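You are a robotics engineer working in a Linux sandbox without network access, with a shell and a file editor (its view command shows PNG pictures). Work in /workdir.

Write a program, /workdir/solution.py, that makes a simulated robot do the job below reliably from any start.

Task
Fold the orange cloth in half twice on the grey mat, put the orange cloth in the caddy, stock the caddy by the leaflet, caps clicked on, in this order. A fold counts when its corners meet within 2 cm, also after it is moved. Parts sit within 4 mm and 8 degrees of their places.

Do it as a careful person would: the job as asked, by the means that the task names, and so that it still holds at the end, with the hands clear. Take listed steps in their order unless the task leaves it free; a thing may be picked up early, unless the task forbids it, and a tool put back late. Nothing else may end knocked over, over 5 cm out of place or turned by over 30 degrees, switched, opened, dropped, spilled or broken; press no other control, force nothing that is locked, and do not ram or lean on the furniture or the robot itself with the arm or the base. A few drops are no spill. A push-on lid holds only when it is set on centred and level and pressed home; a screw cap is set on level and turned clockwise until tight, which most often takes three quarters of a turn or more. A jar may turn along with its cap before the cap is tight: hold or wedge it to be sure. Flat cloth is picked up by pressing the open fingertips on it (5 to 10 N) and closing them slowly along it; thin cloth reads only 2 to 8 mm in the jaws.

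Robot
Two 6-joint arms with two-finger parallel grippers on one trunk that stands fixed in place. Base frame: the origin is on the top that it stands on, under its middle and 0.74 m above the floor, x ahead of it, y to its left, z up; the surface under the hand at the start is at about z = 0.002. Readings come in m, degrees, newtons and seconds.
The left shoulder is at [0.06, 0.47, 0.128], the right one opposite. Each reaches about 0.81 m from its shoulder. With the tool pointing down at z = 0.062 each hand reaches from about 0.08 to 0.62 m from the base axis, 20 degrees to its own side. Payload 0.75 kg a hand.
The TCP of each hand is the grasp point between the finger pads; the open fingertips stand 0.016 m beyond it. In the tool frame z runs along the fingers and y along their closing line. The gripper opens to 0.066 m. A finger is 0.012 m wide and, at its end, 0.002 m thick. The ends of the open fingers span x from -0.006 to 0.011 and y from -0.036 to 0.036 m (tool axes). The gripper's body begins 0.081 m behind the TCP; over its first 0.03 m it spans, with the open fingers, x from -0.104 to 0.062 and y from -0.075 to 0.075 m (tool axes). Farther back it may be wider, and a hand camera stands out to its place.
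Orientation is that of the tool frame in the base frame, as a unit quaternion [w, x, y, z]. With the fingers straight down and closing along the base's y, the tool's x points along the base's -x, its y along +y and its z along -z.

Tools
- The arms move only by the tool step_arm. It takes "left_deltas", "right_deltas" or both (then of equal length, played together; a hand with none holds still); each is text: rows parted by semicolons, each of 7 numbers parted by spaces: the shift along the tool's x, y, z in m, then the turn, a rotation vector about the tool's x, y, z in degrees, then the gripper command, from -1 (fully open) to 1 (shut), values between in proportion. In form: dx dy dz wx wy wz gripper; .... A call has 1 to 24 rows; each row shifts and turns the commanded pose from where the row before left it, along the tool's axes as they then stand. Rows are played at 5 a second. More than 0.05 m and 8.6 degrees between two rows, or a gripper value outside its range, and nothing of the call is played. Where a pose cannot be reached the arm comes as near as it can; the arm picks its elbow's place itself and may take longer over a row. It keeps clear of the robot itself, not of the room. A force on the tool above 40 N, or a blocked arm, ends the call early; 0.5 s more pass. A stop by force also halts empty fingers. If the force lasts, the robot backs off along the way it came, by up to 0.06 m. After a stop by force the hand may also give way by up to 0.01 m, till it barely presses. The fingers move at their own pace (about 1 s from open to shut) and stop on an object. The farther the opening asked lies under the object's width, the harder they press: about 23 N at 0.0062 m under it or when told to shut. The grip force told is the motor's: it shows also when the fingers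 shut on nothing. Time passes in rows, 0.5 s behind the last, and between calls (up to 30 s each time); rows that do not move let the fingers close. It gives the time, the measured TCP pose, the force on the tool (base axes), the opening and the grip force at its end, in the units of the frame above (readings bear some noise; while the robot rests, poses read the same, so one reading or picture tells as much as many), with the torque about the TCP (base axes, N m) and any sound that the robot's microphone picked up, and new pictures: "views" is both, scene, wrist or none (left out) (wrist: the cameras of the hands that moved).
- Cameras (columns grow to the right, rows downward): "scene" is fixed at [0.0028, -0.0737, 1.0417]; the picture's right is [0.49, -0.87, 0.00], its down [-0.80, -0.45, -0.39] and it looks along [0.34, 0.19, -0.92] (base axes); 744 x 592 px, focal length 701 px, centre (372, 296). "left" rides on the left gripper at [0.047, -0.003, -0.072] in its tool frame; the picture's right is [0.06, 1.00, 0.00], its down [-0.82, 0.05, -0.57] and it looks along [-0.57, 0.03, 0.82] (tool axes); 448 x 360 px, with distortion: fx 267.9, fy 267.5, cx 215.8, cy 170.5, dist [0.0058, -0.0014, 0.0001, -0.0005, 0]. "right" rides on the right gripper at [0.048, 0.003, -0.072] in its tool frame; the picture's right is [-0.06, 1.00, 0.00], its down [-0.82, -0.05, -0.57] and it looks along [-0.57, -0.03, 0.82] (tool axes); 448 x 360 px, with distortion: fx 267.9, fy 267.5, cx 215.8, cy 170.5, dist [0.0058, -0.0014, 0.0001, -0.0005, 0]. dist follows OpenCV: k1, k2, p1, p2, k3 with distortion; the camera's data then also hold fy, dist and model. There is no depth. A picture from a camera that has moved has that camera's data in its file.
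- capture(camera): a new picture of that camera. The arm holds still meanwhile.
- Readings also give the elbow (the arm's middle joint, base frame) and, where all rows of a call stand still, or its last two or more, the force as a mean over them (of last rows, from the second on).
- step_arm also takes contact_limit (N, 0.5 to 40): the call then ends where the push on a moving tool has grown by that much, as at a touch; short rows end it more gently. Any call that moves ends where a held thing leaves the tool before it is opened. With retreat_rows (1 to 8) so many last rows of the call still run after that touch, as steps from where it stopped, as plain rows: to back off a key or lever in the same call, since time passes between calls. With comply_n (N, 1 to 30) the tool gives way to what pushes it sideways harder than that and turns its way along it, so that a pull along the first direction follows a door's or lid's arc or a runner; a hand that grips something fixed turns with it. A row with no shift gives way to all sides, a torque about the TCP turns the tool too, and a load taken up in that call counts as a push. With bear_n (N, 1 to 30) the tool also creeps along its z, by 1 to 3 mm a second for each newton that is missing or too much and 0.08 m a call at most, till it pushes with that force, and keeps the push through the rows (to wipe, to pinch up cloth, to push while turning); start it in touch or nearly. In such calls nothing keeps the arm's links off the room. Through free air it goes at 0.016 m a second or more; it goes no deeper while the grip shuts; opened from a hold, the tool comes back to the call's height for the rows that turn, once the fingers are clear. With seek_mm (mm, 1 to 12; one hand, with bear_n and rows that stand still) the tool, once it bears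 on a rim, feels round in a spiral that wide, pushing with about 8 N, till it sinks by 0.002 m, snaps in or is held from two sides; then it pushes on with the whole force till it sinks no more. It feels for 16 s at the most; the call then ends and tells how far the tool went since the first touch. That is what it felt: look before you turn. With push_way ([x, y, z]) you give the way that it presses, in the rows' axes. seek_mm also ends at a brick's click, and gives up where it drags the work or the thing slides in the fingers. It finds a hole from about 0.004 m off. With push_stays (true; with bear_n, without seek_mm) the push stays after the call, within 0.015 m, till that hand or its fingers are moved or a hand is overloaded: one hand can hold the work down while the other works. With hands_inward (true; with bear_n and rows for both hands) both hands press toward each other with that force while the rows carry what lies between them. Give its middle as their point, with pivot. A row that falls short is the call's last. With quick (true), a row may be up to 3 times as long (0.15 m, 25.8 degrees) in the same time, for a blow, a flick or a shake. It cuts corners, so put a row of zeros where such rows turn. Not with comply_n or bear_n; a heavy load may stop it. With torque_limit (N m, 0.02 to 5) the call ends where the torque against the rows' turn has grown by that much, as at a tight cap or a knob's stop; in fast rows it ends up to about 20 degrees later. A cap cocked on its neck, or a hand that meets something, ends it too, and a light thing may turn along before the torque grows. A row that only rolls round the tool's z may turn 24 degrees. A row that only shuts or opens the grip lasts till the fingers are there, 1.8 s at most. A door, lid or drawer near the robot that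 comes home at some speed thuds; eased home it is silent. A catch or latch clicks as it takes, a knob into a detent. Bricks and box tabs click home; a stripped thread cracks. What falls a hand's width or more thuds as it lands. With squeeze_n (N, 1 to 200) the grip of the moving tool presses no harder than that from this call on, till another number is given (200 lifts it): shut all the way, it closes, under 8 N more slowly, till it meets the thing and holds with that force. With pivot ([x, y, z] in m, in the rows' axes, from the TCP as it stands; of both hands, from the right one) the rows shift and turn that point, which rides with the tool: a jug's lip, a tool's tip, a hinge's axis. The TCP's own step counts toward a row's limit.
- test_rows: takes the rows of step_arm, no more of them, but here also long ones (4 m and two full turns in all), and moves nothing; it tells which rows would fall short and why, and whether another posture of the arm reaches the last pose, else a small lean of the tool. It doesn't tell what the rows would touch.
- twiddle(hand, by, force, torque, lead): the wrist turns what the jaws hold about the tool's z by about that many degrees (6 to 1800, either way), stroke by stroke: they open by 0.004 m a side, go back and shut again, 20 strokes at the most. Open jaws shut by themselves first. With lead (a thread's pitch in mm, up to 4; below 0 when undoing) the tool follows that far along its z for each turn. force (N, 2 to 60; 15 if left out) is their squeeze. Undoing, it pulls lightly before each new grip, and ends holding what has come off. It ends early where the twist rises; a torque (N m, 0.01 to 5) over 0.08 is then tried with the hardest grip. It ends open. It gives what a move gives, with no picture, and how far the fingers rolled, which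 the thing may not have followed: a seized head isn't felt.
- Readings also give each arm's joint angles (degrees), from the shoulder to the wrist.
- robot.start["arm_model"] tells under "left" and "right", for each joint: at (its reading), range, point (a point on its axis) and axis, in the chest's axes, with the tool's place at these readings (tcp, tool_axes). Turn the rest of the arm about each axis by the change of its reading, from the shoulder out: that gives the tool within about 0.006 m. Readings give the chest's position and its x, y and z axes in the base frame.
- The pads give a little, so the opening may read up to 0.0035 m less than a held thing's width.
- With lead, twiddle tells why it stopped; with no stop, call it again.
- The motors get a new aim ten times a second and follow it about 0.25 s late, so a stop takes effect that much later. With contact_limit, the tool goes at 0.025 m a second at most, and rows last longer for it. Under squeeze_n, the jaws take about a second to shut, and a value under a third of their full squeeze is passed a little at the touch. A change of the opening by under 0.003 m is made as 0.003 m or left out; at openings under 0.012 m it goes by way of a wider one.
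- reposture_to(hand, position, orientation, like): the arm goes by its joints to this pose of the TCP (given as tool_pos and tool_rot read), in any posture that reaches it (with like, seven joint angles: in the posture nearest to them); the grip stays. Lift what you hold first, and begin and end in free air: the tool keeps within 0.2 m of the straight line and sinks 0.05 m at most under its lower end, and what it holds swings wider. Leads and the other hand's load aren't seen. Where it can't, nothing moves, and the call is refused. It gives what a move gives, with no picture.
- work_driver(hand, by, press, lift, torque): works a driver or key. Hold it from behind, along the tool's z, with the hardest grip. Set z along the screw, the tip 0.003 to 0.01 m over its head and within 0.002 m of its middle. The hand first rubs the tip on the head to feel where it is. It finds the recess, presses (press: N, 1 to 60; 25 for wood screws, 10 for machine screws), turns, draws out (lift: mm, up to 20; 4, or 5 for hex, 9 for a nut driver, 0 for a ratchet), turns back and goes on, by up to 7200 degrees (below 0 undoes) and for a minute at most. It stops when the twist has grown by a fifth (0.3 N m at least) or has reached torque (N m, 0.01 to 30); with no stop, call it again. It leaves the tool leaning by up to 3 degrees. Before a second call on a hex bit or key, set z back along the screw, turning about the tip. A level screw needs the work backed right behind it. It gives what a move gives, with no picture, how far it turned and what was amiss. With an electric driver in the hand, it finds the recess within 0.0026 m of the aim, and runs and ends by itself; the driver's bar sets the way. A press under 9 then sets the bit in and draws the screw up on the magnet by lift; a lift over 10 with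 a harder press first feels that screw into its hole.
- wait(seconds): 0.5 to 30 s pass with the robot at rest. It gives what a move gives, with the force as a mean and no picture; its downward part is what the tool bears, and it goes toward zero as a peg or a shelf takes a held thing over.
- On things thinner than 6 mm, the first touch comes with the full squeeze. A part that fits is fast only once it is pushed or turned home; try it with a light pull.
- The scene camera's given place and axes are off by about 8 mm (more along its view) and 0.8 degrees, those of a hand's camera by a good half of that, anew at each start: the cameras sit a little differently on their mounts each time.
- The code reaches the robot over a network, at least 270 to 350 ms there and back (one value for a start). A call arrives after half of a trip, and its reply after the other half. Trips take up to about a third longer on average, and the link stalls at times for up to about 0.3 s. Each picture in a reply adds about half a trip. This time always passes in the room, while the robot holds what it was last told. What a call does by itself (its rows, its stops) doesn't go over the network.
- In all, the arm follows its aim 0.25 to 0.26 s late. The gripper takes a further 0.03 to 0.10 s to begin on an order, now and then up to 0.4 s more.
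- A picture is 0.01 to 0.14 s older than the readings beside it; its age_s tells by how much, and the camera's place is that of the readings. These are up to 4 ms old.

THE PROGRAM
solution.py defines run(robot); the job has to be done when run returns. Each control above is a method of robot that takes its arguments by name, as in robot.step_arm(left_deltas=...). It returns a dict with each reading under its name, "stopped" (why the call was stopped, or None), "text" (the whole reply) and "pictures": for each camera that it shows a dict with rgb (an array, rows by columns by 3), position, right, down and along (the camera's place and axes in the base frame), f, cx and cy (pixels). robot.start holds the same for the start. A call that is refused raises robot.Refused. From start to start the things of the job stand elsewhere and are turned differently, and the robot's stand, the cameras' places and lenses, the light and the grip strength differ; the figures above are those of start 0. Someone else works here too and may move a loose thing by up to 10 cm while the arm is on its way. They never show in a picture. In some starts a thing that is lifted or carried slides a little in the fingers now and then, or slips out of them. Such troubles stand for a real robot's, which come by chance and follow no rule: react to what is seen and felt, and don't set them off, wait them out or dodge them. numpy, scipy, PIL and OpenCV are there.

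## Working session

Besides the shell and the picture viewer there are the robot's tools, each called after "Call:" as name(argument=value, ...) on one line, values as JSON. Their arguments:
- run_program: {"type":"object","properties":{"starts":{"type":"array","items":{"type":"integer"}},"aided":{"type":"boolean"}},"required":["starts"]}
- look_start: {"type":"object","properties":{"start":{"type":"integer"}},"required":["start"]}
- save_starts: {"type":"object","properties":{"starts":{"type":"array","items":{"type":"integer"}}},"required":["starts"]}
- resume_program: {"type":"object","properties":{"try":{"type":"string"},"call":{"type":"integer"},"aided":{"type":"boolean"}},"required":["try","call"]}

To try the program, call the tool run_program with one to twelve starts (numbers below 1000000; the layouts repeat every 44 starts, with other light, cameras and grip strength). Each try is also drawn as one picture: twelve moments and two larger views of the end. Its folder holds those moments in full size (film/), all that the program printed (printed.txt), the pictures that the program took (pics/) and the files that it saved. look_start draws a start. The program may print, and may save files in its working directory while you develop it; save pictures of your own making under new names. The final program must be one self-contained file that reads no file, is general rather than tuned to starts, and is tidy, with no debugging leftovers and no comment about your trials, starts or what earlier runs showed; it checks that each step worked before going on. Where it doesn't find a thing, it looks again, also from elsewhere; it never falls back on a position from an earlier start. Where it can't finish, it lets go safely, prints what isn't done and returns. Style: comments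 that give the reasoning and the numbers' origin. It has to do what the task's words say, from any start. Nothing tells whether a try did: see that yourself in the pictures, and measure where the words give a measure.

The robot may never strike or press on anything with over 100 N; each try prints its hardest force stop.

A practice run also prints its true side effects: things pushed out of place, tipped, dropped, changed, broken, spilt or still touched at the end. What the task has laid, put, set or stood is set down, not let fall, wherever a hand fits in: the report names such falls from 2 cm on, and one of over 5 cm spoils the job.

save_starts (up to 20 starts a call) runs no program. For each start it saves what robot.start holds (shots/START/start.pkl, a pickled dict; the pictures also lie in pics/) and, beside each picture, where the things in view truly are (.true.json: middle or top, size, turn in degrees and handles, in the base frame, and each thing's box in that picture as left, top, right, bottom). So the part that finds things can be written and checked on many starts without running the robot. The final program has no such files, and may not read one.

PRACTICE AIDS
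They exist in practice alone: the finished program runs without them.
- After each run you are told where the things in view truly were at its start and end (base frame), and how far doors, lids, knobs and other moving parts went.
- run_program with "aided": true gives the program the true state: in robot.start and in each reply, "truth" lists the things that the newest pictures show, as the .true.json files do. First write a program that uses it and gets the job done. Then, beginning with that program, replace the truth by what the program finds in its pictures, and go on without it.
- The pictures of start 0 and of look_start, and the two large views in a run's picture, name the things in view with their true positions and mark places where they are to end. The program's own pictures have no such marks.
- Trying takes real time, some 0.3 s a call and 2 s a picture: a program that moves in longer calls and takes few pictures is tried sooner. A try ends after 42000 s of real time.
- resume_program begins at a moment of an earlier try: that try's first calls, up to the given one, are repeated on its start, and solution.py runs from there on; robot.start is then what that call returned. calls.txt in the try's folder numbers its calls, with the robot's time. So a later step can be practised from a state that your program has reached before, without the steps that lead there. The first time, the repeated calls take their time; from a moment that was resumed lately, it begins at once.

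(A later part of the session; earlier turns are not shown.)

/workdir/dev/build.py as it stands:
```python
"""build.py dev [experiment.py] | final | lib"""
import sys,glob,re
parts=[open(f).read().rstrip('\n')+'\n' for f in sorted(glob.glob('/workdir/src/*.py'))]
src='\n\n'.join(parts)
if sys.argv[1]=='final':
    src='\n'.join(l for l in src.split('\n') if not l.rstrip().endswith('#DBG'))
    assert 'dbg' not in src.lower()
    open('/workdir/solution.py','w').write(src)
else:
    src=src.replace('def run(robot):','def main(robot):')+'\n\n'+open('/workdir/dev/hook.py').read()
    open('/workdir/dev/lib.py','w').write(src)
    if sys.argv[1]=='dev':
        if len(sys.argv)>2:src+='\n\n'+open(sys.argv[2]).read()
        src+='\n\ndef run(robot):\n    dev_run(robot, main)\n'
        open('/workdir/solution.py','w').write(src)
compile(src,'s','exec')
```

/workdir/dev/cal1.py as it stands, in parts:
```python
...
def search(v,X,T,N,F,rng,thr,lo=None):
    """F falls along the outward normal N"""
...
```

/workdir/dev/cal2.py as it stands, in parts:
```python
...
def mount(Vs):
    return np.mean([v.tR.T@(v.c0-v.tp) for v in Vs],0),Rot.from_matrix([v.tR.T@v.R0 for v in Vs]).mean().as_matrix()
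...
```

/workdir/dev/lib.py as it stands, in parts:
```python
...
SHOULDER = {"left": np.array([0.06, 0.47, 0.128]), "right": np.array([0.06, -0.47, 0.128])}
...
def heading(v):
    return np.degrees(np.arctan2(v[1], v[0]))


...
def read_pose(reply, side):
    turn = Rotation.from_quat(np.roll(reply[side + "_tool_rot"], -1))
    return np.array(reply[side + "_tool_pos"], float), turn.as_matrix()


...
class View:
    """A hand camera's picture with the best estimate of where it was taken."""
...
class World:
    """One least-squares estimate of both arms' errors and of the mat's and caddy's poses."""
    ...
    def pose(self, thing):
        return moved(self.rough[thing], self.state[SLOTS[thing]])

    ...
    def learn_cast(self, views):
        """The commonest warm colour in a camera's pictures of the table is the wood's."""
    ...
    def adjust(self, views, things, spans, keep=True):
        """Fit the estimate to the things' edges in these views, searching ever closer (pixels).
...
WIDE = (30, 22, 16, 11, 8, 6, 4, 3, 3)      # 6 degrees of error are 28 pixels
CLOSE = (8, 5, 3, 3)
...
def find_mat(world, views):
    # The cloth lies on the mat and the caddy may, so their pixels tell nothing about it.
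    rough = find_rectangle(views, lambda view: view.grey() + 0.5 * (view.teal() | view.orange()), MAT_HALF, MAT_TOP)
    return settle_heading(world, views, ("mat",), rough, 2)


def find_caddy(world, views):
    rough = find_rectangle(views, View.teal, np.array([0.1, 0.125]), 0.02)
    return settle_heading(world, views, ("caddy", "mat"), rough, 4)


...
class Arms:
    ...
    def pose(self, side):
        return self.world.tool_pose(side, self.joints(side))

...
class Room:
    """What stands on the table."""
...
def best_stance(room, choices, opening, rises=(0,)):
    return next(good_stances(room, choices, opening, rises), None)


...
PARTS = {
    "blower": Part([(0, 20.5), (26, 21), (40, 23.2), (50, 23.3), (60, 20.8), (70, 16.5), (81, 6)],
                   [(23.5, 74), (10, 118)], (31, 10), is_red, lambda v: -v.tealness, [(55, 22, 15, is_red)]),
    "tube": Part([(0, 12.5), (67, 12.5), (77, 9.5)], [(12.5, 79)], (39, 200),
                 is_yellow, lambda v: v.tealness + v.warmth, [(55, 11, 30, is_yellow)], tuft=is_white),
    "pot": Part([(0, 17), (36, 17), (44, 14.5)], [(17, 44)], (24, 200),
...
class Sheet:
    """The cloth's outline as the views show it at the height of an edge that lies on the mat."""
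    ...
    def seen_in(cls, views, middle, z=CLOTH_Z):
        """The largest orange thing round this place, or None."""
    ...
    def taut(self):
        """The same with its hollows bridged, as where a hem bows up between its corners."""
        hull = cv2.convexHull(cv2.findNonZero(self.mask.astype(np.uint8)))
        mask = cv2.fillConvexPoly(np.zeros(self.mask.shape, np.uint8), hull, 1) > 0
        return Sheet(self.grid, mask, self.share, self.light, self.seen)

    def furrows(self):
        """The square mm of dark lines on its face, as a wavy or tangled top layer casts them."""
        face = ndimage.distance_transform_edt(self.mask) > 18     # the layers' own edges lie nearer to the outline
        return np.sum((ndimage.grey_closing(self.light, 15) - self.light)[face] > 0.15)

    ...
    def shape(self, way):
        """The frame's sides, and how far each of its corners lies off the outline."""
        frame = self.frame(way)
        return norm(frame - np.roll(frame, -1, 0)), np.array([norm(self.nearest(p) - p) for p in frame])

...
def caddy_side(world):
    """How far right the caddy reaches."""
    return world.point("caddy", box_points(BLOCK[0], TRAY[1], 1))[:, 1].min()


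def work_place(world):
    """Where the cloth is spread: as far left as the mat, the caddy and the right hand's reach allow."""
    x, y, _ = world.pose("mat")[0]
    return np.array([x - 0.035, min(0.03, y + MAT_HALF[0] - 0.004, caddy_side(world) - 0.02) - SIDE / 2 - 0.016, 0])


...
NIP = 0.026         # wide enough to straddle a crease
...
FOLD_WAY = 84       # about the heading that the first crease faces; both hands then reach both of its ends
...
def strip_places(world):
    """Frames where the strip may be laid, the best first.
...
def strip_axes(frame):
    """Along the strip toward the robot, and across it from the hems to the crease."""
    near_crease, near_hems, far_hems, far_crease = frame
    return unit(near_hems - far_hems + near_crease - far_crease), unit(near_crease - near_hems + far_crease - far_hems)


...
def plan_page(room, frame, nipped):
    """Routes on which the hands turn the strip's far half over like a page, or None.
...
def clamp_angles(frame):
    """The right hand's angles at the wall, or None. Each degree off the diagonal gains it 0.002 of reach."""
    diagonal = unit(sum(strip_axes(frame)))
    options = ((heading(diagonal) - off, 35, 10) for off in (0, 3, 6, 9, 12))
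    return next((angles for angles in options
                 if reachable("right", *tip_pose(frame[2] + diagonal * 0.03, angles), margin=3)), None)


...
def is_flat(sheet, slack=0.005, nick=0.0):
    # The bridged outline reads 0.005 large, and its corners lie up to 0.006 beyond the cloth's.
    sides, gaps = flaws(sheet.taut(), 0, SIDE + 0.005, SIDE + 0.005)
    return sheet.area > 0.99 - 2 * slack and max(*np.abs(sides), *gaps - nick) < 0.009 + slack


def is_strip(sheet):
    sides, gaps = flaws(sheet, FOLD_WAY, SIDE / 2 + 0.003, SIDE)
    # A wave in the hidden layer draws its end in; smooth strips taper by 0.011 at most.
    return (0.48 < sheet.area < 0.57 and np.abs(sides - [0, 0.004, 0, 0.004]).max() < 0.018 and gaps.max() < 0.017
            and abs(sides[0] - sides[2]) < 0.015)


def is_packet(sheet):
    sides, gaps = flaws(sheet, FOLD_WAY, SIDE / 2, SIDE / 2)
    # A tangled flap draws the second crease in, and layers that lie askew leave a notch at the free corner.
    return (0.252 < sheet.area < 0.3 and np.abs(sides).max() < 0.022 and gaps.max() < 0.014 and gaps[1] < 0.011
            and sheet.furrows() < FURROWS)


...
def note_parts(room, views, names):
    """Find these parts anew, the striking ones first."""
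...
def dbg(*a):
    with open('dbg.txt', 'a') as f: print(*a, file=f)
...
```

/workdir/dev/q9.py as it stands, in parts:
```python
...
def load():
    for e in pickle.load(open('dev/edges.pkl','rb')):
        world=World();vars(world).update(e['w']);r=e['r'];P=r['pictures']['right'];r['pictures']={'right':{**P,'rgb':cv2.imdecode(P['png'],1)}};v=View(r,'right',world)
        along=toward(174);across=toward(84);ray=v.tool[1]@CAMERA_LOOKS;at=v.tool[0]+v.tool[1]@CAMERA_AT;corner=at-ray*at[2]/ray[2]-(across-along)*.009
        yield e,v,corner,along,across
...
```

View /workdir/dev/v/a.png

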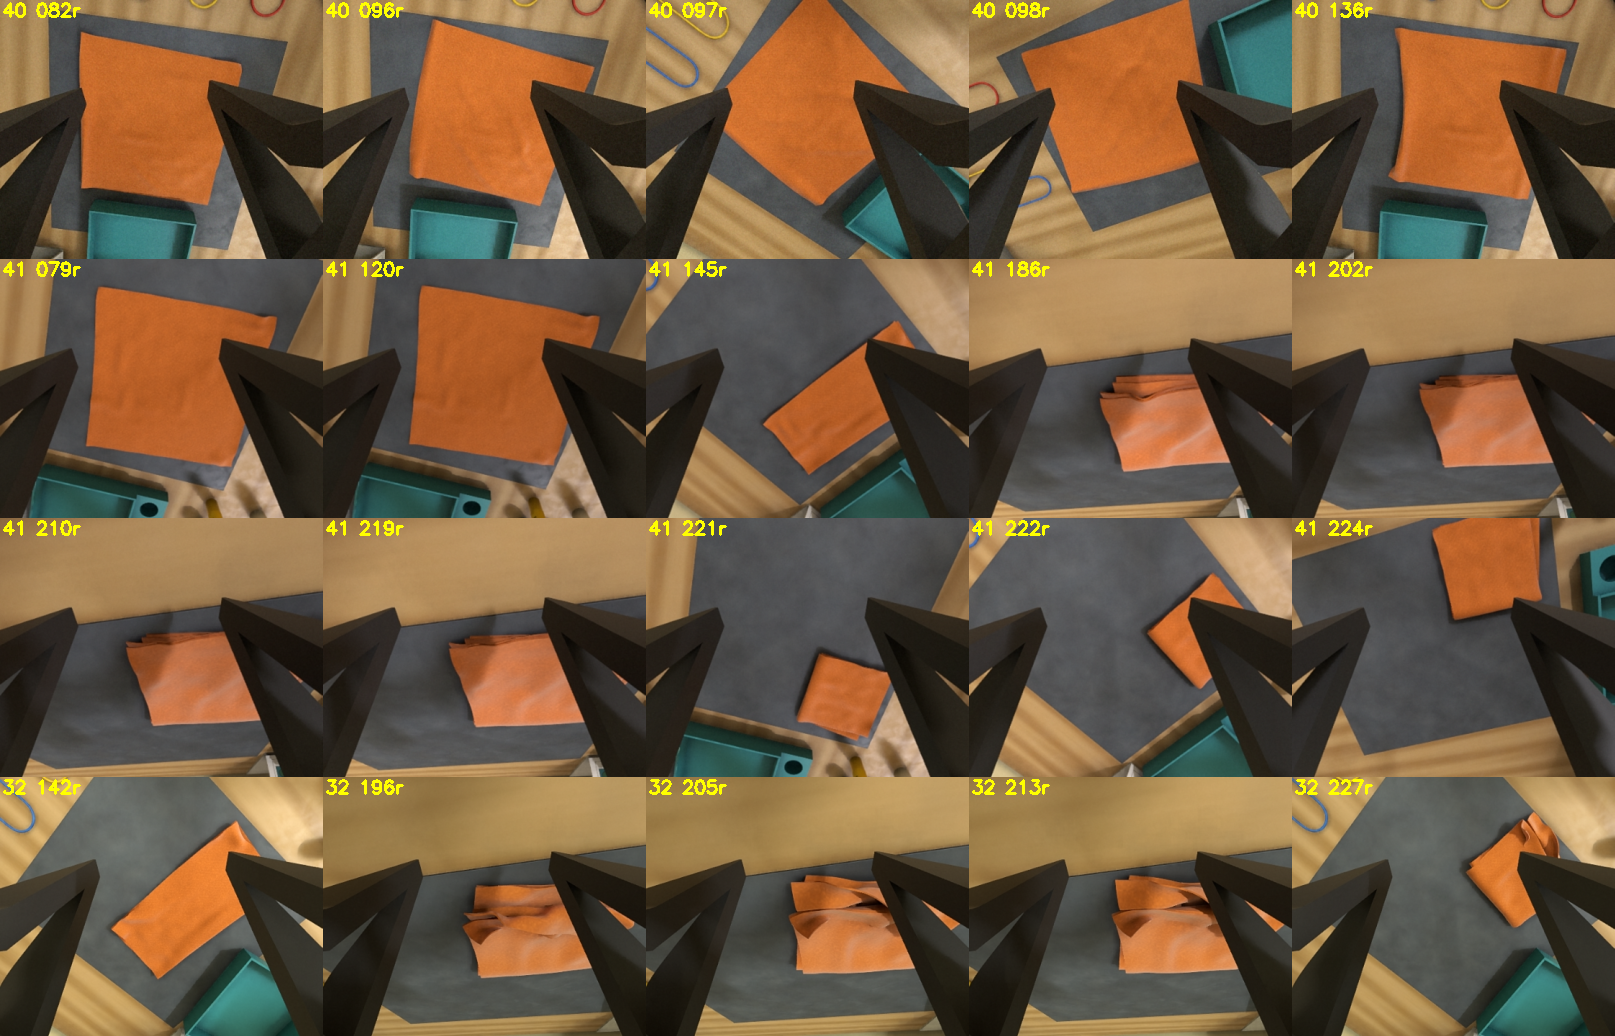

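```bash
cd /workdir && sed -n '/^class World/,/^    def adjust/p' src/b_view.py | head -110; sed -n '/^class View/,/^    def pixels/p' src/b_view.py; grep -n "def read_pose" -A6 src/b_view.py; ls dev/*.py | tr '\n' ' '; grep -l "\.json" dev/*.py
```

```text
class World:
    """One least-squares estimate of both arms' errors and of the mat's and caddy's poses."""

    def __init__(self):
        self.state, self.prior = np.zeros(62), np.zeros(62)
        self.cov = np.diag(np.r_[ARM_SPREAD, ARM_SPREAD, THING_SPREAD["mat"], THING_SPREAD["caddy"]] ** 2)
        self.rough, self.mounts, self.casts = {}, {}, {}

    def arm(self, side):
        return self.state[SLOTS[side]]

    def pose(self, thing):
        return moved(self.rough[thing], self.state[SLOTS[thing]])

    def point(self, thing, own):
        p, R = self.pose(thing)
        return p + np.asarray(own) @ R.T

    def own(self, thing, points):
        p, R = self.pose(thing)
        return (points - p) @ R

    def put(self, thing, x, y, yaw):
        """Start afresh from a rough pose of the thing."""
        slot = SLOTS[thing]
        self.rough[thing] = np.array([x, y, 0.0]), rot_z(yaw)
        self.state[slot] = self.prior[slot] = 0
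        self.cov[slot, :] = self.cov[:, slot] = 0
        self.cov[slot, slot] = np.diag(THING_SPREAD[thing] ** 2)

    def tool_pose(self, side, joints, play=np.zeros(6), errors=None):
        """Where the tool truly is at these joint readings."""
        e = self.arm(side) if errors is None else errors
        p, R, _, _ = forward(side, joints + e[ZEROS] + e[SAG] * gravity_torque(side, joints))
        origin, tilt = moved((SHOULDER[side], np.eye(3)), e[STAND])
        return moved((origin + tilt @ (p - SHOULDER[side]), tilt @ R), play)

    def joints_for(self, side, pose):
        """The joint readings at which the tool truly has this pose."""
        e = self.arm(side)
        origin, tilt = moved((SHOULDER[side], np.eye(3)), e[STAND])
        joints = inverse(side, SHOULDER[side] + tilt.T @ (pose[0] - origin), tilt.T @ pose[1]) - e[ZEROS]
        return joints - e[SAG] * gravity_torque(side, joints)

    def camera_pose(self, side, tool, errors=None):
        e = self.arm(side) if errors is None else errors
        p, R = moved(self.mounts[side], e[MOUNT])
        return tool[0] + tool[1] @ p, tool[1] @ R

    def learn_cast(self, views):
        """The commonest warm colour in a camera's pictures of the table is the wood's."""
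        side = views[0].side
        old = self.casts.get(side, np.zeros(2))
        warm = np.concatenate([np.stack([v.red, v.blue], -1)[v.free & (v.light > 4)][::5] for v in views])
        counts, reds, blues = np.histogram2d(*(warm + old).T, (np.arange(0.1, 0.48, 0.01),
                                                               np.arange(-0.72, -0.27, 0.01)))
        i, j = np.unravel_index(ndimage.gaussian_filter(counts, 3).argmax(), counts.shape)
        self.casts[side] = np.array([reds[i], blues[j]]) - WOOD
        for view in views:
            view.balance()

    def sightings(self, view, thing, span):
        """Edge points of a thing in a view: a list of (points, their pixels, pixel normals, how many were sought)."""
        if thing == "fingers":
            e = finger_edges(view.opening)
            points, R = view.from_tool(e.at), view.tool[1]
            i, found, normal = view.find_edges(points, e.along @ R.T, e.first @ R.T, -view.light, span,
                                               0.25, np.ones(view.shape, bool))
            return [(points[i], found, normal, len(points))]
        p, R = self.pose(thing)
        plans = {"mat": [(MAT_EDGES, -view.warmth, span, 0.15)],
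                 "caddy": [(CADDY_EDGES, view.tealness, span, 0.15), (RIM_EDGES, view.light, min(span, 8), 0.12)]}
        result = []
        for e, image, reach, least in plans[thing]:
            points, along, first, second = p + e.at @ R.T, e.along @ R.T, e.first @ R.T, e.second @ R.T
            keep = view.sees(points) & ~sample(view.covered, view.pixels(points), 0)
            if e is CADDY_EDGES:    # only its outline: there one face is seen and the other is not
                sight = view.at - points
                keep &= ((sight * first).sum(1) > 0) != ((sight * second).sum(1) > 0)
            outward = (first + second) * ([1, 1, 0] if e is MAT_EDGES else 1)
            i, found, normal = view.find_edges(points[keep], along[keep], outward[keep], image, reach, least,
                                               view.free & ~view.covered)
            inside, outside = found - 2.5 * normal, found + 2.5 * normal
            if e is MAT_EDGES:
                fits = (sample(view.warmth, inside) < 0.3) & (sample(view.tealness, inside) < 0.2)
                fits &= sample(view.red, outside) < 0.45
            else:
                fits = sample(view.tealness, outside if e is RIM_EDGES else inside) > 0.2
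            result.append((points[keep][i][fits], found[fits], normal[fits], keep.sum()))
        return result

    def adjust(self, views, things, spans, keep=True):
class View:
    """A hand camera's picture with the best estimate of where it was taken."""

    def __init__(self, reply, side, world):
        picture = reply["pictures"][side]
        self.side, self.world, self.rgb = side, world, picture["rgb"]
        self.shape = self.rgb.shape[:2]
        self.opening = reply[side + "_opening"]
        p, R = read_pose(reply, side)
        self.joints = inverse(side, p, R)
        axes = np.array([picture["right"], picture["down"], picture["along"]]).T
        self.given_mount = R.T @ (picture["position"] - p), R.T @ axes
        self.given_focal = np.array([picture["f"], picture.get("fy", picture["f"])])
        self.centre = np.array([picture["cx"], picture["cy"]]) - 0.5
        self.radial = picture.get("dist", [0.0])[0]
        self.play = np.zeros(6)     # what the arm's model misses in this one posture
        self.covered = np.zeros(self.shape, bool)   # by parts, which hide the caddy's edges
        self.smooth = cv2.GaussianBlur(self.rgb.astype(np.float32), (0, 0), 0.7) + 4
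        world.mounts.setdefault(side, self.given_mount)
        self.balance()
        self.place()

    def balance(self):
        cast = self.world.casts.get(self.side, np.zeros(2))
        image = self.smooth * np.exp([-cast[0], 0, -cast[1]]).astype(np.float32)
        red, green, blue = np.moveaxis(image, 2, 0)
        level = image.mean(axis=2)
        self.light = np.log(level)
        self.red, self.blue = np.log(red / green), np.log(blue / green)
        # Differences instead of ratios keep a blurred edge in its place.
        self.tealness, self.warmth = (green - red) / level, (red - blue) / level
        wood = (np.abs(self.red - WOOD[0]) < 0.12) & (np.abs(self.blue - WOOD[1]) < 0.15)
        self.table_light = np.median(self.light[wood] if wood.mean() > 0.02 else self.light)

    def place(self):
        """Take up the newest calibration."""
        self.tool = self.world.tool_pose(self.side, self.joints, self.play)
        self.at, self.axes = self.world.camera_pose(self.side, self.tool)
        self.focal = self.given_focal * (1 + self.world.arm(self.side)[FOCAL] / 100)
        mask = np.zeros(self.shape, np.uint8)
        for sign in (-1, 1):
            near, far, outer, inner = finger_lines(self.opening, sign)
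            # The last two corners take in the bulge at the finger's root.
            corners = [near, far, far + inner * 0.085, near + outer * 0.055,
                       near + outer * 0.046 + [0.005, 0, 0], near + outer * 0.046 + [0.005, sign * 0.05, 0],
                       near + outer * 0.07 + [-0.03, sign * 0.05, 0]]
            outline = self.pixels(self.from_tool(np.array(corners)))
            cv2.fillConvexPoly(mask, cv2.convexHull(np.round(outline).astype(np.int32)), 1)
        self.free = ~grow(mask, 3)

    def from_tool(self, points):
        return self.tool[0] + points @ self.tool[1].T

    def for_arm(self, point):
        """Where the arm has to aim, from about this posture, to meet a point seen here."""
        p, R = self.world.tool_pose(self.side, self.joints)
        return p + R @ ((point - self.tool[0]) @ self.tool[1])

    def depth(self, points):
        return (points - self.at) @ self.axes[:, 2]

    def pixels(self, points):
66:def read_pose(reply, side):
67-    turn = Rotation.from_quat(np.roll(reply[side + "_tool_rot"], -1))
68-    return np.array(reply[side + "_tool_pos"], float), turn.as_matrix()
69-
70-
71-def sample(image, pixels, order=1, outside=None):
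72-    mode = {"mode": "nearest"} if outside is None else {"cval": outside}
dev/base.py dev/build.py dev/c1.py dev/c2.py dev/c3.py dev/c4.py dev/cal1.py dev/cal2.py dev/cal3.py dev/cal4.py dev/capset.py dev/cl.py dev/cl2.py dev/cl3.py dev/col.py dev/dropset.py dev/dups.py dev/e_find_new.py dev/ed.py dev/en.py dev/f_sheet_old.py dev/fake.py dev/final_176.py dev/final_185.py dev/fing.py dev/fr.py dev/fr2.py dev/fr3.py dev/g1.py dev/g2.py dev/g3.py dev/g4.py dev/g_cloth_old.py dev/g_fold_128.py dev/g_fold_old.py dev/h1.py dev/hook.py dev/judge.py dev/k1.py dev/k2.py dev/k3.py dev/lib.py dev/logv.py dev/m1.py dev/mkset.py dev/mont.py dev/mv.py dev/p1.py dev/p2.py dev/p3.py dev/p4.py dev/p5.py dev/pa1.py dev/pv.py dev/q1.py dev/q10.py dev/q11.py dev/q2.py dev/q3.py dev/q4.py dev/q5.py dev/q6.py dev/q7.py dev/q8.py dev/q8b.py dev/q9.py dev/r.py dev/replay.py dev/s1.py dev/s2.py dev/s3.py dev/s4.py dev/scene.py dev/sv.py dev/t1.py dev/t10.py dev/t11.py dev/t12.py dev/t2.py dev/t20.py dev/t21.py dev/t22.py dev/t23.py dev/t24.py dev/t25.py dev/t26.py dev/t27.py dev/t28.py dev/t29.py dev/t3.py dev/t30.py dev/t31.py dev/t32.py dev/t33.py dev/t34.py dev/t35.py dev/t36.py dev/t37.py dev/t4.py dev/t5.py dev/t6.py dev/t7.py dev/t8.py dev/t9.py dev/top.py dev/tug.py dev/x1.py dev/x10.py dev/x11.py dev/x12.py dev/x13.py dev/x14.py dev/x15.py dev/x16.py dev/x17.py dev/x18.py dev/x19.py dev/x2.py dev/x20.py dev/x21.py dev/x22.py dev/x23.py dev/x24.py dev/x25.py dev/x26.py dev/x27.py dev/x28.py dev/x29.py dev/x3.py dev/x30.py dev/x31.py dev/x32.py dev/x33.py dev/x34.py dev/x35.py dev/x36.py dev/x37.py dev/x38.py dev/x39.py dev/x4.py dev/x40.py dev/x41.py dev/x42.py dev/x43.py dev/x44.py dev/x45.py dev/x46.py dev/x47.py dev/x48.py dev/x5.py dev/x50.py dev/x51.py dev/x52.py dev/x53.py dev/x54.py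 dev/x55.py dev/x56.py dev/x57.py dev/x58.py dev/x59.py dev/x6.py dev/x60.py dev/x61.py dev/x62.py dev/x63.py dev/x64.py dev/x65.py dev/x66.py dev/x7.py dev/x70.py dev/x71.py dev/x8.py dev/x9.py dev/g1.py
dev/p1.py
dev/pv.py
dev/t10.py
dev/t4.py
dev/x57.py
dev/x58.py
dev/x7.py
```

```bash
cd /workdir && python dev/build.py lib && cat > dev/u.py <<'E'
"""u.py run [upto] : the sheets of an unaided final run, from its pictures"""
import sys,glob,json,pickle;sys.path.insert(0,'/workdir/dev')
from lib import *
import lib
lib.dbg=lambda *a:None
S0=pickle.load(open('/workdir/runs/184_start190/log.pkl','rb'))[0][1] if not glob.glob('/workdir/dev/mount.pkl') else None
if S0:
    M={}
    for s in SHOULDER:
        p,R=read_pose(S0,s);P=S0['pictures'][s];M[s]=(R.T@(P['position']-p),R.T@np.array([P['right'],P['down'],P['along']]).T)
    pickle.dump(M,open('/workdir/dev/mount.pkl','wb'))
M=pickle.load(open('/workdir/dev/mount.pkl','rb'))
def view(f,side,world):
    j=json.load(open(f));A=np.array([j['right'],j['down'],j['along']]).T;R=Rotation.from_matrix(A@M[side][1].T);p=j['position']-R.as_matrix()@M[side][0]
    return View({'pictures':{side:{**j,'rgb':cv2.imread(f[:-5]+'.png')[...,::-1]}},side+'_opening':.066,side+'_tool_pos':p,side+'_tool_rot':np.roll(R.as_quat(),1)},side,world)
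def setup(run):
    P=sorted((int(f.split('/')[-1].split('_')[0]),f.split('_')[-1][:-5],f) for f in glob.glob('/workdir/runs/%s/pics/*.json'%run));P=[x for x in P if x[0] and x[1]!='scene']
    world=World();views=[view(f,s,world) for n,s,f in P[:12]]
    for s in SHOULDER:world.learn_cast([v for v in views if v.side==s])
    world.adjust(views,('fingers',),WIDE);find_mat(world,views);find_caddy(world,[v for v in views if v.side=='left']);world.adjust(views,('mat','caddy'),WIDE,keep=False)
    views+=[view(f,s,world) for n,s,f in P[12:] if n<=35];world.adjust(views,('mat','caddy'),WIDE)
    room=Room(world);note_parts(room,[v for v in views if v.side=='left'][:6],list(PARTS))
    return P,world,room
def sheets(P,world,upto):
    G=[]
    for n,s,f in P:
        j=json.load(open(f))
        if 35<n<=upto and s=='right' and j['position'][2]>.27:
            if G and n-G[-1][-1][0]<=2:G[-1].append((n,f))
            else:G.append([(n,f)])
    for g in G:
        vs=[view(f,'right',world) for n,f in g];world.adjust(vs,('mat','caddy'),CLOSE);sh=Sheet.seen_in(vs,work_place(world))
        if sh:yield g[0][0],sh
if __name__=='__main__':
    P,world,room=setup(sys.argv[1])
    for n,sh in sheets(P,world,int(sys.argv[2])):
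        s,g=sh.shape(0 if sh.area>.7 else FOLD_WAY);t=sh.taut().shape(0)
        print(n,'%.3f'%sh.area,(s*1e3).round().astype(int).tolist(),(g*1e3).round().astype(int).tolist(),'fur',sh.furrows(),(np.r_[t[0]-.283,t[1]]*1e3).round().astype(int).tolist() if sh.area>.9 else '',is_flat(sh,0),is_strip(sh),is_packet(sh),(sh.middle[:2]*1e3).round())
E
(timeout 250 python dev/u.py 185_start40 420 > dev/v/40.txt 2>&1 &  timeout 250 python dev/u.py 185_start41 900 > dev/v/41.txt 2>&1; wait); cat dev/v/40.txt dev/v/41.txt
```

```text
52 0.323 [128, 172, 194, 211] [11, 1, 41, 2] fur 1542  False False False [ 464. -194.]
82 0.964 [255, 273, 278, 285] [1, 1, 5, 7] fur 0 [-25, -7, -4, 8, 1, 3, 7, 8] False False False [ 385. -189.]
96 1.002 [275, 277, 277, 281] [10, 1, 0, 5] fur 0 [-4, -3, -3, 7, 13, 3, 3, 7] False False False [ 354. -199.]
120 0.935 [258, 278, 254, 281] [5, 1, 3, 4] fur 0 [-24, 5, -21, 3, 6, 1, 5, 5] False False False [ 304. -203.]
136 0.963 [265, 282, 258, 274] [1, 2, 3, 2] fur 0 [-4, 3, -3, -5, 8, 5, 4, 3] False False False [ 336. -208.]
149 0.984 [260, 278, 273, 282] [0, 1, 0, 1] fur 0 [-5, 0, -1, 2, 7, 3, 4, 3] False False False [ 329. -213.]
165 0.971 [256, 278, 272, 279] [5, 2, 1, 1] fur 0 [-8, 0, -3, 2, 8, 3, 4, 3] False False False [ 349. -222.]
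188 0.929 [249, 278, 257, 282] [3, 6, 1, 3] fur 0 [-26, 8, -23, 1, 4, 2, 2, 4] False False False [ 305. -202.]
204 0.975 [261, 281, 269, 277] [2, 3, 3, 2] fur 0 [-5, 2, -4, 1, 8, 6, 5, 3] False False False [ 340. -204.]
215 0.993 [264, 280, 275, 281] [0, 0, 1, 0] fur 0 [-4, 0, -3, 1, 5, 4, 4, 3] True False False [ 331. -205.]
250 0.351 [124, 231, 109, 158] [10, 9, 0, 1] fur 2198  False False False [ 348. -198.]
274 0.497 [237, 169, 285, 296] [68, 0, 45, 2] fur 1702  False False False [ 238. -181.]
300 0.510 [201, 272, 247, 139] [0, 31, 15, 10] fur 727  False False False [ 455. -211.]
324 0.310 [274, 140, 205, 127] [32, 4, 6, 1] fur 98  False False False [ 319. -208.]
344 0.521 [278, 139, 279, 142] [8, 2, 18, 0] fur 476  False False False [ 239. -186.]
370 0.892 [262, 276, 243, 266] [4, 4, 9, 7] fur 94  False False False [ 385. -205.]
381 0.975 [277, 276, 259, 279] [9, 1, 1, 2] fur 419 [-2, -5, -9, 3, 10, 4, 2, 6] False False False [ 358. -213.]
403 0.933 [255, 279, 256, 280] [8, 2, 3, 2] fur 0 [-26, 9, -20, 0, 8, 3, 5, 7] False False False [ 301. -201.]
418 0.994 [270, 282, 273, 277] [1, 4, 3, 0] fur 0 [-4, 3, -1, -1, 9, 7, 4, 5] True False False [ 341. -209.]
38 0.395 [217, 219, 157, 164] [25, 12, 39, 0] fur 1891  False False False [ 436. -164.]
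64 0.973 [269, 268, 271, 283] [1, 1, 4, 10] fur 9 [-12, -7, 1, 4, 3, 4, 6, 12] False False False [ 294. -115.]
79 1.016 [280, 278, 276, 281] [1, 3, 1, 3] fur 0 [1, -2, 1, 1, 2, 5, 5, 6] True False False [ 342. -119.]
120 1.015 [280, 278, 276, 280] [1, 3, 1, 3] fur 0 [2, -2, 1, -1, 2, 6, 4, 6] True False False [ 342. -119.]
144 0.530 [140, 281, 145, 286] [4, 5, 4, 3] fur 0  False True False [345. -39.]
221 0.280 [158, 142, 140, 150] [17, 1, 5, 1] fur 0  False False False [266. -33.]
246 0.280 [176, 100, 246, 92] [2, 9, 15, 3] fur 607  False False False [ 347. -142.]
270 0.471 [148, 175, 222, 197] [4, 0, 6, 2] fur 1981  False False False [315. -87.]
292 0.846 [265, 278, 256, 224] [3, 6, 19, 3] fur 1755  False False False [ 371. -107.]
315 0.919 [248, 278, 258, 276] [5, 8, 2, 1] fur 102 [-26, 10, -21, -4, 5, 1, 2, 5] False False False [ 292. -125.]
326 0.985 [262, 280, 279, 276] [0, 4, 3, 1] fur 28 [-8, 1, 1, -3, 7, 6, 5, 4] False False False [ 334. -133.]
339 1.004 [270, 279, 280, 279] [2, 1, 1, 2] fur 0 [-3, 1, 0, 2, 5, 6, 3, 4] True False False [ 325. -133.]
369 1.004 [271, 280, 279, 277] [3, 3, 1, 1] fur 0 [-1, 2, 0, -3, 6, 7, 3, 4] True False False [ 325. -133.]
389 0.527 [138, 287, 146, 281] [0, 5, 8, 1] fur 109  False True False [346. -37.]
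471 0.275 [149, 148, 143, 138] [3, 6, 8, 7] fur 793  False False False [269. -27.]
496 0.277 [236, 81, 235, 79] [3, 2, 9, 16] fur 2084  False False False [ 388. -117.]
525 0.486 [194, 222, 219, 123] [0, 18, 3, 0] fur 4014  False False False [ 223. -126.]
548 0.760 [277, 209, 265, 222] [11, 2, 3, 1] fur 725  False False False [ 377. -122.]
570 0.754 [263, 215, 271, 216] [9, 10, 4, 3] fur 1117  False False False [ 276. -121.]
598 0.742 [250, 209, 278, 225] [7, 2, 17, 3] fur 1372  False False False [ 279. -100.]
629 0.839 [224, 281, 242, 272] [3, 1, 2, 7] fur 1145  False False False [ 274. -105.]
651 0.838 [258, 237, 276, 245] [4, 1, 12, 1] fur 1152  False False False [ 287. -114.]
676 0.844 [269, 238, 266, 249] [11, 3, 4, 1] fur 774  False False False [ 283. -125.]
702 0.826 [268, 247, 267, 233] [9, 6, 5, 4] fur 760  False False False [ 281. -119.]
727 0.767 [267, 258, 278, 188] [9, 5, 10, 1] fur 1051  False False False [ 273. -112.]
752 0.717 [268, 233, 248, 188] [11, 9, 5, 0] fur 1509  False False False [ 276. -122.]
772 0.956 [264, 279, 276, 268] [3, 5, 7, 10] fur 1028 [-17, 3, -6, -10, 4, 8, 9, 14] False False False [ 283. -130.]
789 1.009 [280, 275, 278, 279] [1, 1, 1, 10] fur 0 [-1, -2, 0, 0, 4, 2, 6, 11] False False False [ 330. -136.]
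801 1.004 [277, 278, 273, 278] [1, 2, 1, 9] fur 885 [1, 1, 0, -1, 4, 3, 5, 10] False False False [ 323. -136.]
811 1.015 [279, 275, 279, 280] [1, 1, 1, 4] fur 0 [0, 0, 2, 1, 4, 2, 5, 7] True False False [ 344. -138.]
841 1.013 [280, 276, 279, 277] [0, 1, 1, 4] fur 0 [1, 1, 2, -1, 3, 2, 5, 6] True False False [ 344. -138.]
862 0.526 [139, 287, 144, 282] [2, 3, 7, 1] fur 124  False True False [347. -37.]
```

```bash
cd /workdir && python - <<'E'
import glob,re,numpy as np,ast
seen=set()
for d in sorted(glob.glob('runs/1[4-8]*')):
    try: L=[l for l in open(d+'/dbg.txt').read().split('\n') if l.startswith('sheet ')]
    except: continue
    for l,n in zip(L,L[1:]+['']):
        if l.startswith('sheet packet') and l not in seen and 'MIS' in l:
            seen.add(l);a=float(l.split()[2]);s,g=map(ast.literal_eval,re.findall(r'\[.*?\]',l)[:2]);m=int(re.search(r'MIS (\d+)',l)[1]);f=re.search(r'fur (\d+)',l);f=int(f[1]) if f else -1
            ok=.252<a<.3 and max(abs(np.array(s)-139))<22 and max(g)<14 and g[1]<11 and f<700
            if m<100 and (not ok or m>=18 or g[0]>8):print(d[5:].replace('start',''),'OK ' if ok else 'rej',a,s,g,'fur',f,'MIS',m,re.search(r'MIS \d+',n)[0] if 'tray' in n and 'MIS' in n else '')
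E
```

```text
145_102 rej 0.248 [143, 129, 149, 130] [2, 2, 6, 5] fur -1 MIS 29 
147_94 OK  0.26 [144, 135, 144, 143] [5, 3, 10, 5] fur 1 MIS 33 MIS 14
148_105 OK  0.287 [147, 145, 152, 148] [3, 5, 5, 5] fur 201 MIS 22 MIS 27
148_105 OK  0.279 [143, 142, 143, 154] [0, 2, 6, 3] fur 1 MIS 23 MIS 21
157_64 OK  0.27 [150, 139, 142, 141] [5, 2, 6, 4] fur 6 MIS 27 MIS 20
164_28 OK  0.271 [146, 153, 141, 133] [4, 10, 7, 3] fur 226 MIS 24 
169_58 rej 0.294 [161, 151, 144, 148] [9, 18, 2, 5] fur 200 MIS 36 
169_64 OK  0.273 [156, 139, 141, 141] [1, 5, 4, 2] fur 0 MIS 23 MIS 26
169_72 rej 0.289 [155, 154, 144, 144] [2, 16, 4, 2] fur 674 MIS 34 
170_105 rej 0.244 [140, 134, 143, 129] [1, 3, 5, 2] fur 925 MIS 69 
170_27 OK  0.283 [142, 147, 152, 146] [5, 3, 5, 5] fur 39 MIS 22 MIS 23
170_58 OK  0.269 [147, 142, 141, 145] [0, 9, 4, 2] fur 280 MIS 26 MIS 21
170_64 OK  0.278 [151, 134, 145, 158] [11, 1, 3, 2] fur 442 MIS 23 MIS 24
170_70 rej 0.305 [161, 156, 150, 146] [4, 20, 3, 3] fur 0 MIS 43 
170_94 rej 0.261 [156, 145, 142, 124] [1, 11, 4, 1] fur 1372 MIS 68 
171_105 OK  0.272 [154, 138, 139, 146] [11, 3, 4, 1] fur 0 MIS 15 MIS 15
171_110 rej 0.287 [166, 137, 143, 148] [19, 1, 3, 2] fur 0 MIS 43 
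171_112 rej 0.288 [168, 144, 145, 149] [28, 4, 6, 3] fur 0 MIS 24 
171_113 OK  0.269 [141, 147, 145, 139] [1, 5, 5, 2] fur 0 MIS 30 MIS 29
176_132 rej 0.277 [141, 146, 146, 149] [1, 4, 6, 3] fur 857 MIS 12 
177_145 OK  0.274 [155, 139, 138, 146] [11, 1, 4, 2] fur 608 MIS 18 MIS 13
177_146 rej 0.261 [151, 132, 146, 140] [9, 2, 4, 5] fur 1542 MIS 54 
177_146 rej 0.249 [148, 133, 142, 129] [1, 7, 3, 4] fur 1375 MIS 42 
177_152 OK  0.267 [141, 142, 146, 146] [10, 6, 7, 7] fur 0 MIS 29 MIS 28
177_159 OK  0.284 [156, 138, 144, 153] [6, 3, 5, 4] fur 0 MIS 19 MIS 7
184_190 OK  0.269 [145, 142, 145, 141] [1, 4, 4, 5] fur 598 MIS 22 MIS 23
184_196 OK  0.275 [147, 143, 141, 148] [4, 2, 4, 2] fur 0 MIS 21 MIS 21
184_198 rej 0.288 [152, 148, 158, 138] [4, 16, 8, 1] fur 128 MIS 28 
184_200 rej 0.288 [164, 141, 141, 155] [26, 4, 3, 1] fur 0 MIS 21 
184_200 OK  0.273 [145, 145, 143, 144] [1, 2, 5, 1] fur 66 MIS 18 MIS 20
184_207 OK  0.264 [143, 143, 139, 143] [1, 6, 13, 1] fur 228 MIS 28 MIS 31
```

```bash
cd /workdir && cat > dev/u2.py <<'E'
import sys;sys.path.insert(0,'/workdir/dev')
from u import *
P,world,room=setup('185_start40')
S=dict(sheets(P,world,232))
pickle.dump((dict(vars(world)),room.feet,{n:s for n,s in S.items() if n in(82,96,215)}),open('/workdir/dev/s40.pkl','wb'))
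E
(python dev/u2.py & timeout 250 python dev/u.py 185_start32 900 > dev/v/32.txt 2>&1; wait); awk '$2>0.24 && $2<0.3 || $2>0.5 && $2<0.56 || $2>0.98' dev/v/32.txt | cut -c1-130
cat > dev/u3.py <<'E'
import sys,pickle;sys.path.insert(0,'/workdir/dev')
from lib import *
import lib;lib.dbg=lambda *a:None
w,feet,S=pickle.load(open('/workdir/dev/s40.pkl','rb'));world=World();vars(world).update(w);room=Room(world);room.feet=feet
if __name__=='__main__':
  print(caddy_side(world),world.pose('caddy')[0],work_place(world),{k:(v[:2]*1e3).round().tolist() for k,v in feet.items()})
  for strip in strip_places(world):
    along,across=strip_axes(strip);o=[]
    for off in(.006,-.006):
        frame=strip+[.004,off,0]
        choices = [(2 * off + 1000 * inset + 2 * abs(bank - 15), frame[3] + along * inset - across * 0.004, (heading(-along) - off, lean, -bank))
               for inset in (0.014, 0.022) for off in (0, 10, 20, 30) for lean in range(0, 46, 5) for bank in (0, 5, 10, 15)]
        st=best_stance(room,{'left':choices},NIP,(0,.05));o.append((st and np.round(st['left'][1]).tolist(),bool(clamp_angles(frame)),bool(st and plan_page(room,frame,st['left']))))
    print(round(heading(across)),(strip[3,:2]*1e3).round(),o)
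E
python dev/u3.py | head -24; grep -h "## way" runs/1[4-8]*/dbg.txt | sort | uniq -c | sort -k8 | awk '{print $4,$5,$6,$7,$8}' | awk '$5+0<-40' | head -30
```

```text
77 1.003 [283, 275, 272, 277] [3, 1, 1, 3] fur 53 [5, -1, -1, -3, 2, 4, 3, 4] True False False [ 329. -136.]
116 1.003 [284, 275, 271, 277] [1, 2, 1, 3] fur 31 [5, -1, -1, -4, 2, 4, 3, 4] True False False [ 330. -136.]
141 0.519 [143, 281, 140, 281] [3, 6, 2, 0] fur 0  False True False [350. -97.]
226 0.260 [147, 146, 144, 125] [1, 5, 9, 3] fur 654  False False True [267. -93.]
302 1.001 [278, 278, 275, 281] [5, 0, 20, 5] fur 0 [0, 0, -6, 4, 8, 6, 19, 7] False False False [ 352. -139.]
315 0.997 [270, 278, 279, 281] [2, 2, 23, 2] fur 0 [-2, -1, -3, 1, 4, 5, 20, 5] False False False [ 365. -142.]
326 1.012 [279, 278, 277, 282] [2, 0, 19, 2] fur 0 [2, 1, -4, 2, 5, 6, 18, 4] False False False [ 333. -140.]
336 0.990 [261, 279, 280, 280] [0, 2, 21, 3] fur 0 [-1, 0, -4, 1, 6, 5, 19, 4] False False False [ 352. -146.]
379 0.986 [265, 278, 279, 278] [2, 3, 22, 2] fur 0 [-4, 0, -2, -2, 5, 6, 22, 4] False False False [ 360. -146.]
390 1.013 [277, 278, 279, 280] [3, 0, 11, 2] fur 0 [-2, 1, -2, 3, 6, 5, 12, 4] False False False [ 328. -151.]
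402 0.998 [263, 280, 281, 279] [1, 2, 12, 4] fur 0 [-1, 1, -2, 0, 6, 5, 14, 4] False False False [ 350. -156.]
434 1.000 [276, 280, 278, 278] [2, 1, 21, 2] fur 0 [-3, 1, -3, 0, 5, 4, 22, 5] False False False [ 345. -152.]
446 0.994 [270, 278, 280, 279] [2, 2, 20, 2] fur 0 [-2, -2, -2, 1, 6, 5, 21, 4] False False False [ 358. -158.]
456 1.019 [279, 279, 280, 281] [2, 0, 10, 2] fur 0 [-1, 1, -2, 2, 4, 5, 11, 4] False False False [ 337. -158.]
468 1.004 [273, 280, 278, 278] [1, 2, 10, 1] fur 0 [-1, -1, -3, 0, 5, 4, 11, 3] False False False [ 348. -162.]
497 1.005 [273, 279, 278, 279] [2, 1, 10, 1] fur 0 [-2, -1, -2, 0, 5, 4, 11, 3] False False False [ 348. -162.]
516 0.528 [140, 286, 146, 280] [4, 4, 11, 1] fur 0  False True False [354. -97.]
570 0.284 [142, 154, 149, 149] [5, 14, 4, 5] fur 2  False False False [275. -87.]
652 1.002 [280, 279, 275, 276] [1, 1, 0, 15] fur 140 [-1, 0, -2, 3, 5, 4, 4, 17] False False False [ 338. -171.]
666 1.008 [277, 280, 279, 275] [4, 3, 2, 12] fur 259 [3, -1, 0, 0, 4, 4, 4, 15] False False False [ 362. -181.]
676 1.006 [278, 279, 275, 278] [1, 1, 1, 12] fur 65 [0, 1, -3, 0, 4, 3, 4, 14] False False False [ 331. -184.]
687 1.008 [279, 279, 277, 278] [0, 2, 2, 13] fur 0 [0, -1, -3, 5, 5, 4, 3, 17] False False False [ 361. -189.]
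706 0.983 [272, 279, 274, 276] [2, 8, 5, 14] fur 31 [-7, 0, -6, 2, 4, 10, 8, 16] False False False [ 292. -144.]
717 1.000 [280, 279, 275, 276] [1, 5, 4, 11] fur 22 [0, 1, -5, -2, 3, 8, 6, 16] False False False [ 341. -154.]
727 1.010 [280, 279, 277, 277] [1, 2, 0, 13] fur 4 [1, 1, -2, 1, 4, 5, 3, 16] False False False [ 331. -154.]
739 1.008 [281, 279, 275, 277] [2, 2, 2, 11] fur 0 [1, 1, -3, -1, 4, 4, 4, 16] False False False [ 359. -164.]
750 1.014 [280, 279, 279, 277] [0, 1, 1, 13] fur 0 [2, 1, -1, 0, 4, 5, 4, 15] False False False [ 333. -166.]
772 0.998 [281, 280, 278, 276] [1, 2, 1, 32] fur 0 [2, 1, -2, -2, 4, 5, 4, 33] False False False [ 331. -164.]
782 1.010 [277, 277, 279, 279] [2, 2, 1, 9] fur 0 [-1, -2, -1, 1, 4, 4, 3, 11] False False False [ 359. -157.]
794 1.013 [279, 279, 278, 278] [1, 2, 1, 9] fur 0 [2, 0, -1, 1, 4, 5, 3, 11] False False False [ 338. -160.]
806 1.017 [279, 278, 280, 280] [1, 1, 1, 9] fur 0 [0, 0, 0, 1, 4, 4, 4, 11] False False False [ 357. -163.]
816 1.015 [279, 278, 279, 278] [0, 2, 0, 8] fur 0 [2, 1, 0, 1, 4, 5, 3, 10] False False False [ 339. -165.]
850 1.013 [279, 278, 279, 277] [1, 2, 1, 7] fur 0 [1, 0, 0, -1, 4, 4, 3, 11] False False False [ 339. -166.]
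869 0.529 [141, 285, 143, 282] [3, 4, 4, 0] fur 0  False True False [351. -98.]
-0.028171285800487805 [0.3814 0.097  0.0032] [ 0.3451 -0.2032  0.    ] {'blower': [219.0, 287.0], 'tube': [114.0, 341.0], 'pot': [213.0, 194.0], 'blue cap': [333.0, 267.0], 'lid': [464.0, 311.0], 'black cap': [397.0, 321.0]}
84 [498. -96.] [(None, True, False), (None, True, False)]
84 [ 498. -104.] [(None, True, False), (None, True, False)]
78 [508. -96.] [(None, True, False), (None, True, False)]
90 [484. -96.] [(None, True, False), (None, True, False)]
84 [ 498. -112.] [(None, True, False), ([-36.0, 45.0, 0.0], True, True)]
78 [ 508. -104.] [(None, True, False), (None, True, False)]
90 [ 484. -104.] [(None, True, False), (None, True, False)]
84 [ 498. -120.] [(None, True, False), (None, True, False)]
72 [515. -96.] [(None, True, False), (None, True, False)]
78 [ 508. -112.] [(None, True, False), (None, True, False)]
96 [483. -96.] [(None, True, False), (None, True, False)]
90 [ 484. -112.] [([-30.0, 40.0, 0.0], True, True), ([-30.0, 45.0, 0.0], True, True)]
84 [ 498. -128.] [([-36.0, 45.0, 0.0], True, True), (None, True, False)]
72 [ 515. -104.] [(None, True, False), (None, True, False)]
78 [ 508. -120.] [(None, True, False), (None, True, False)]
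96 [ 483. -104.] [(None, True, False), (None, True, False)]
90 [ 484. -120.] [([-30.0, 40.0, -5.0], True, True), (None, True, False)]
84 [ 498. -136.] [(None, True, False), (None, True, False)]
72 [ 515. -112.] [(None, True, False), (None, True, False)]
78 [ 508. -128.] [(None, True, False), (None, True, False)]
96 [ 483. -112.] [([-24.0, 45.0, 0.0], True, True), (None, True, False)]
90 [ 484. -128.] [(None, True, False), (None, True, False)]
84 [ 498. -144.] [(None, True, False), (None, True, False)]
84 [[217, -12], [494, -41]]
84 [[217, -13], [494, -42]]
84 [[217, -49], [494, -78]]
84 [[217, -54], [493, -83]]
84 [[217, -54], [494, -83]]
84 [[218, -58], [494, -87]]
84 [[217, -59], [494, -88]]
84 [[218, -59], [494, -88]]
84 [[221, -68], [497, -97]]
```

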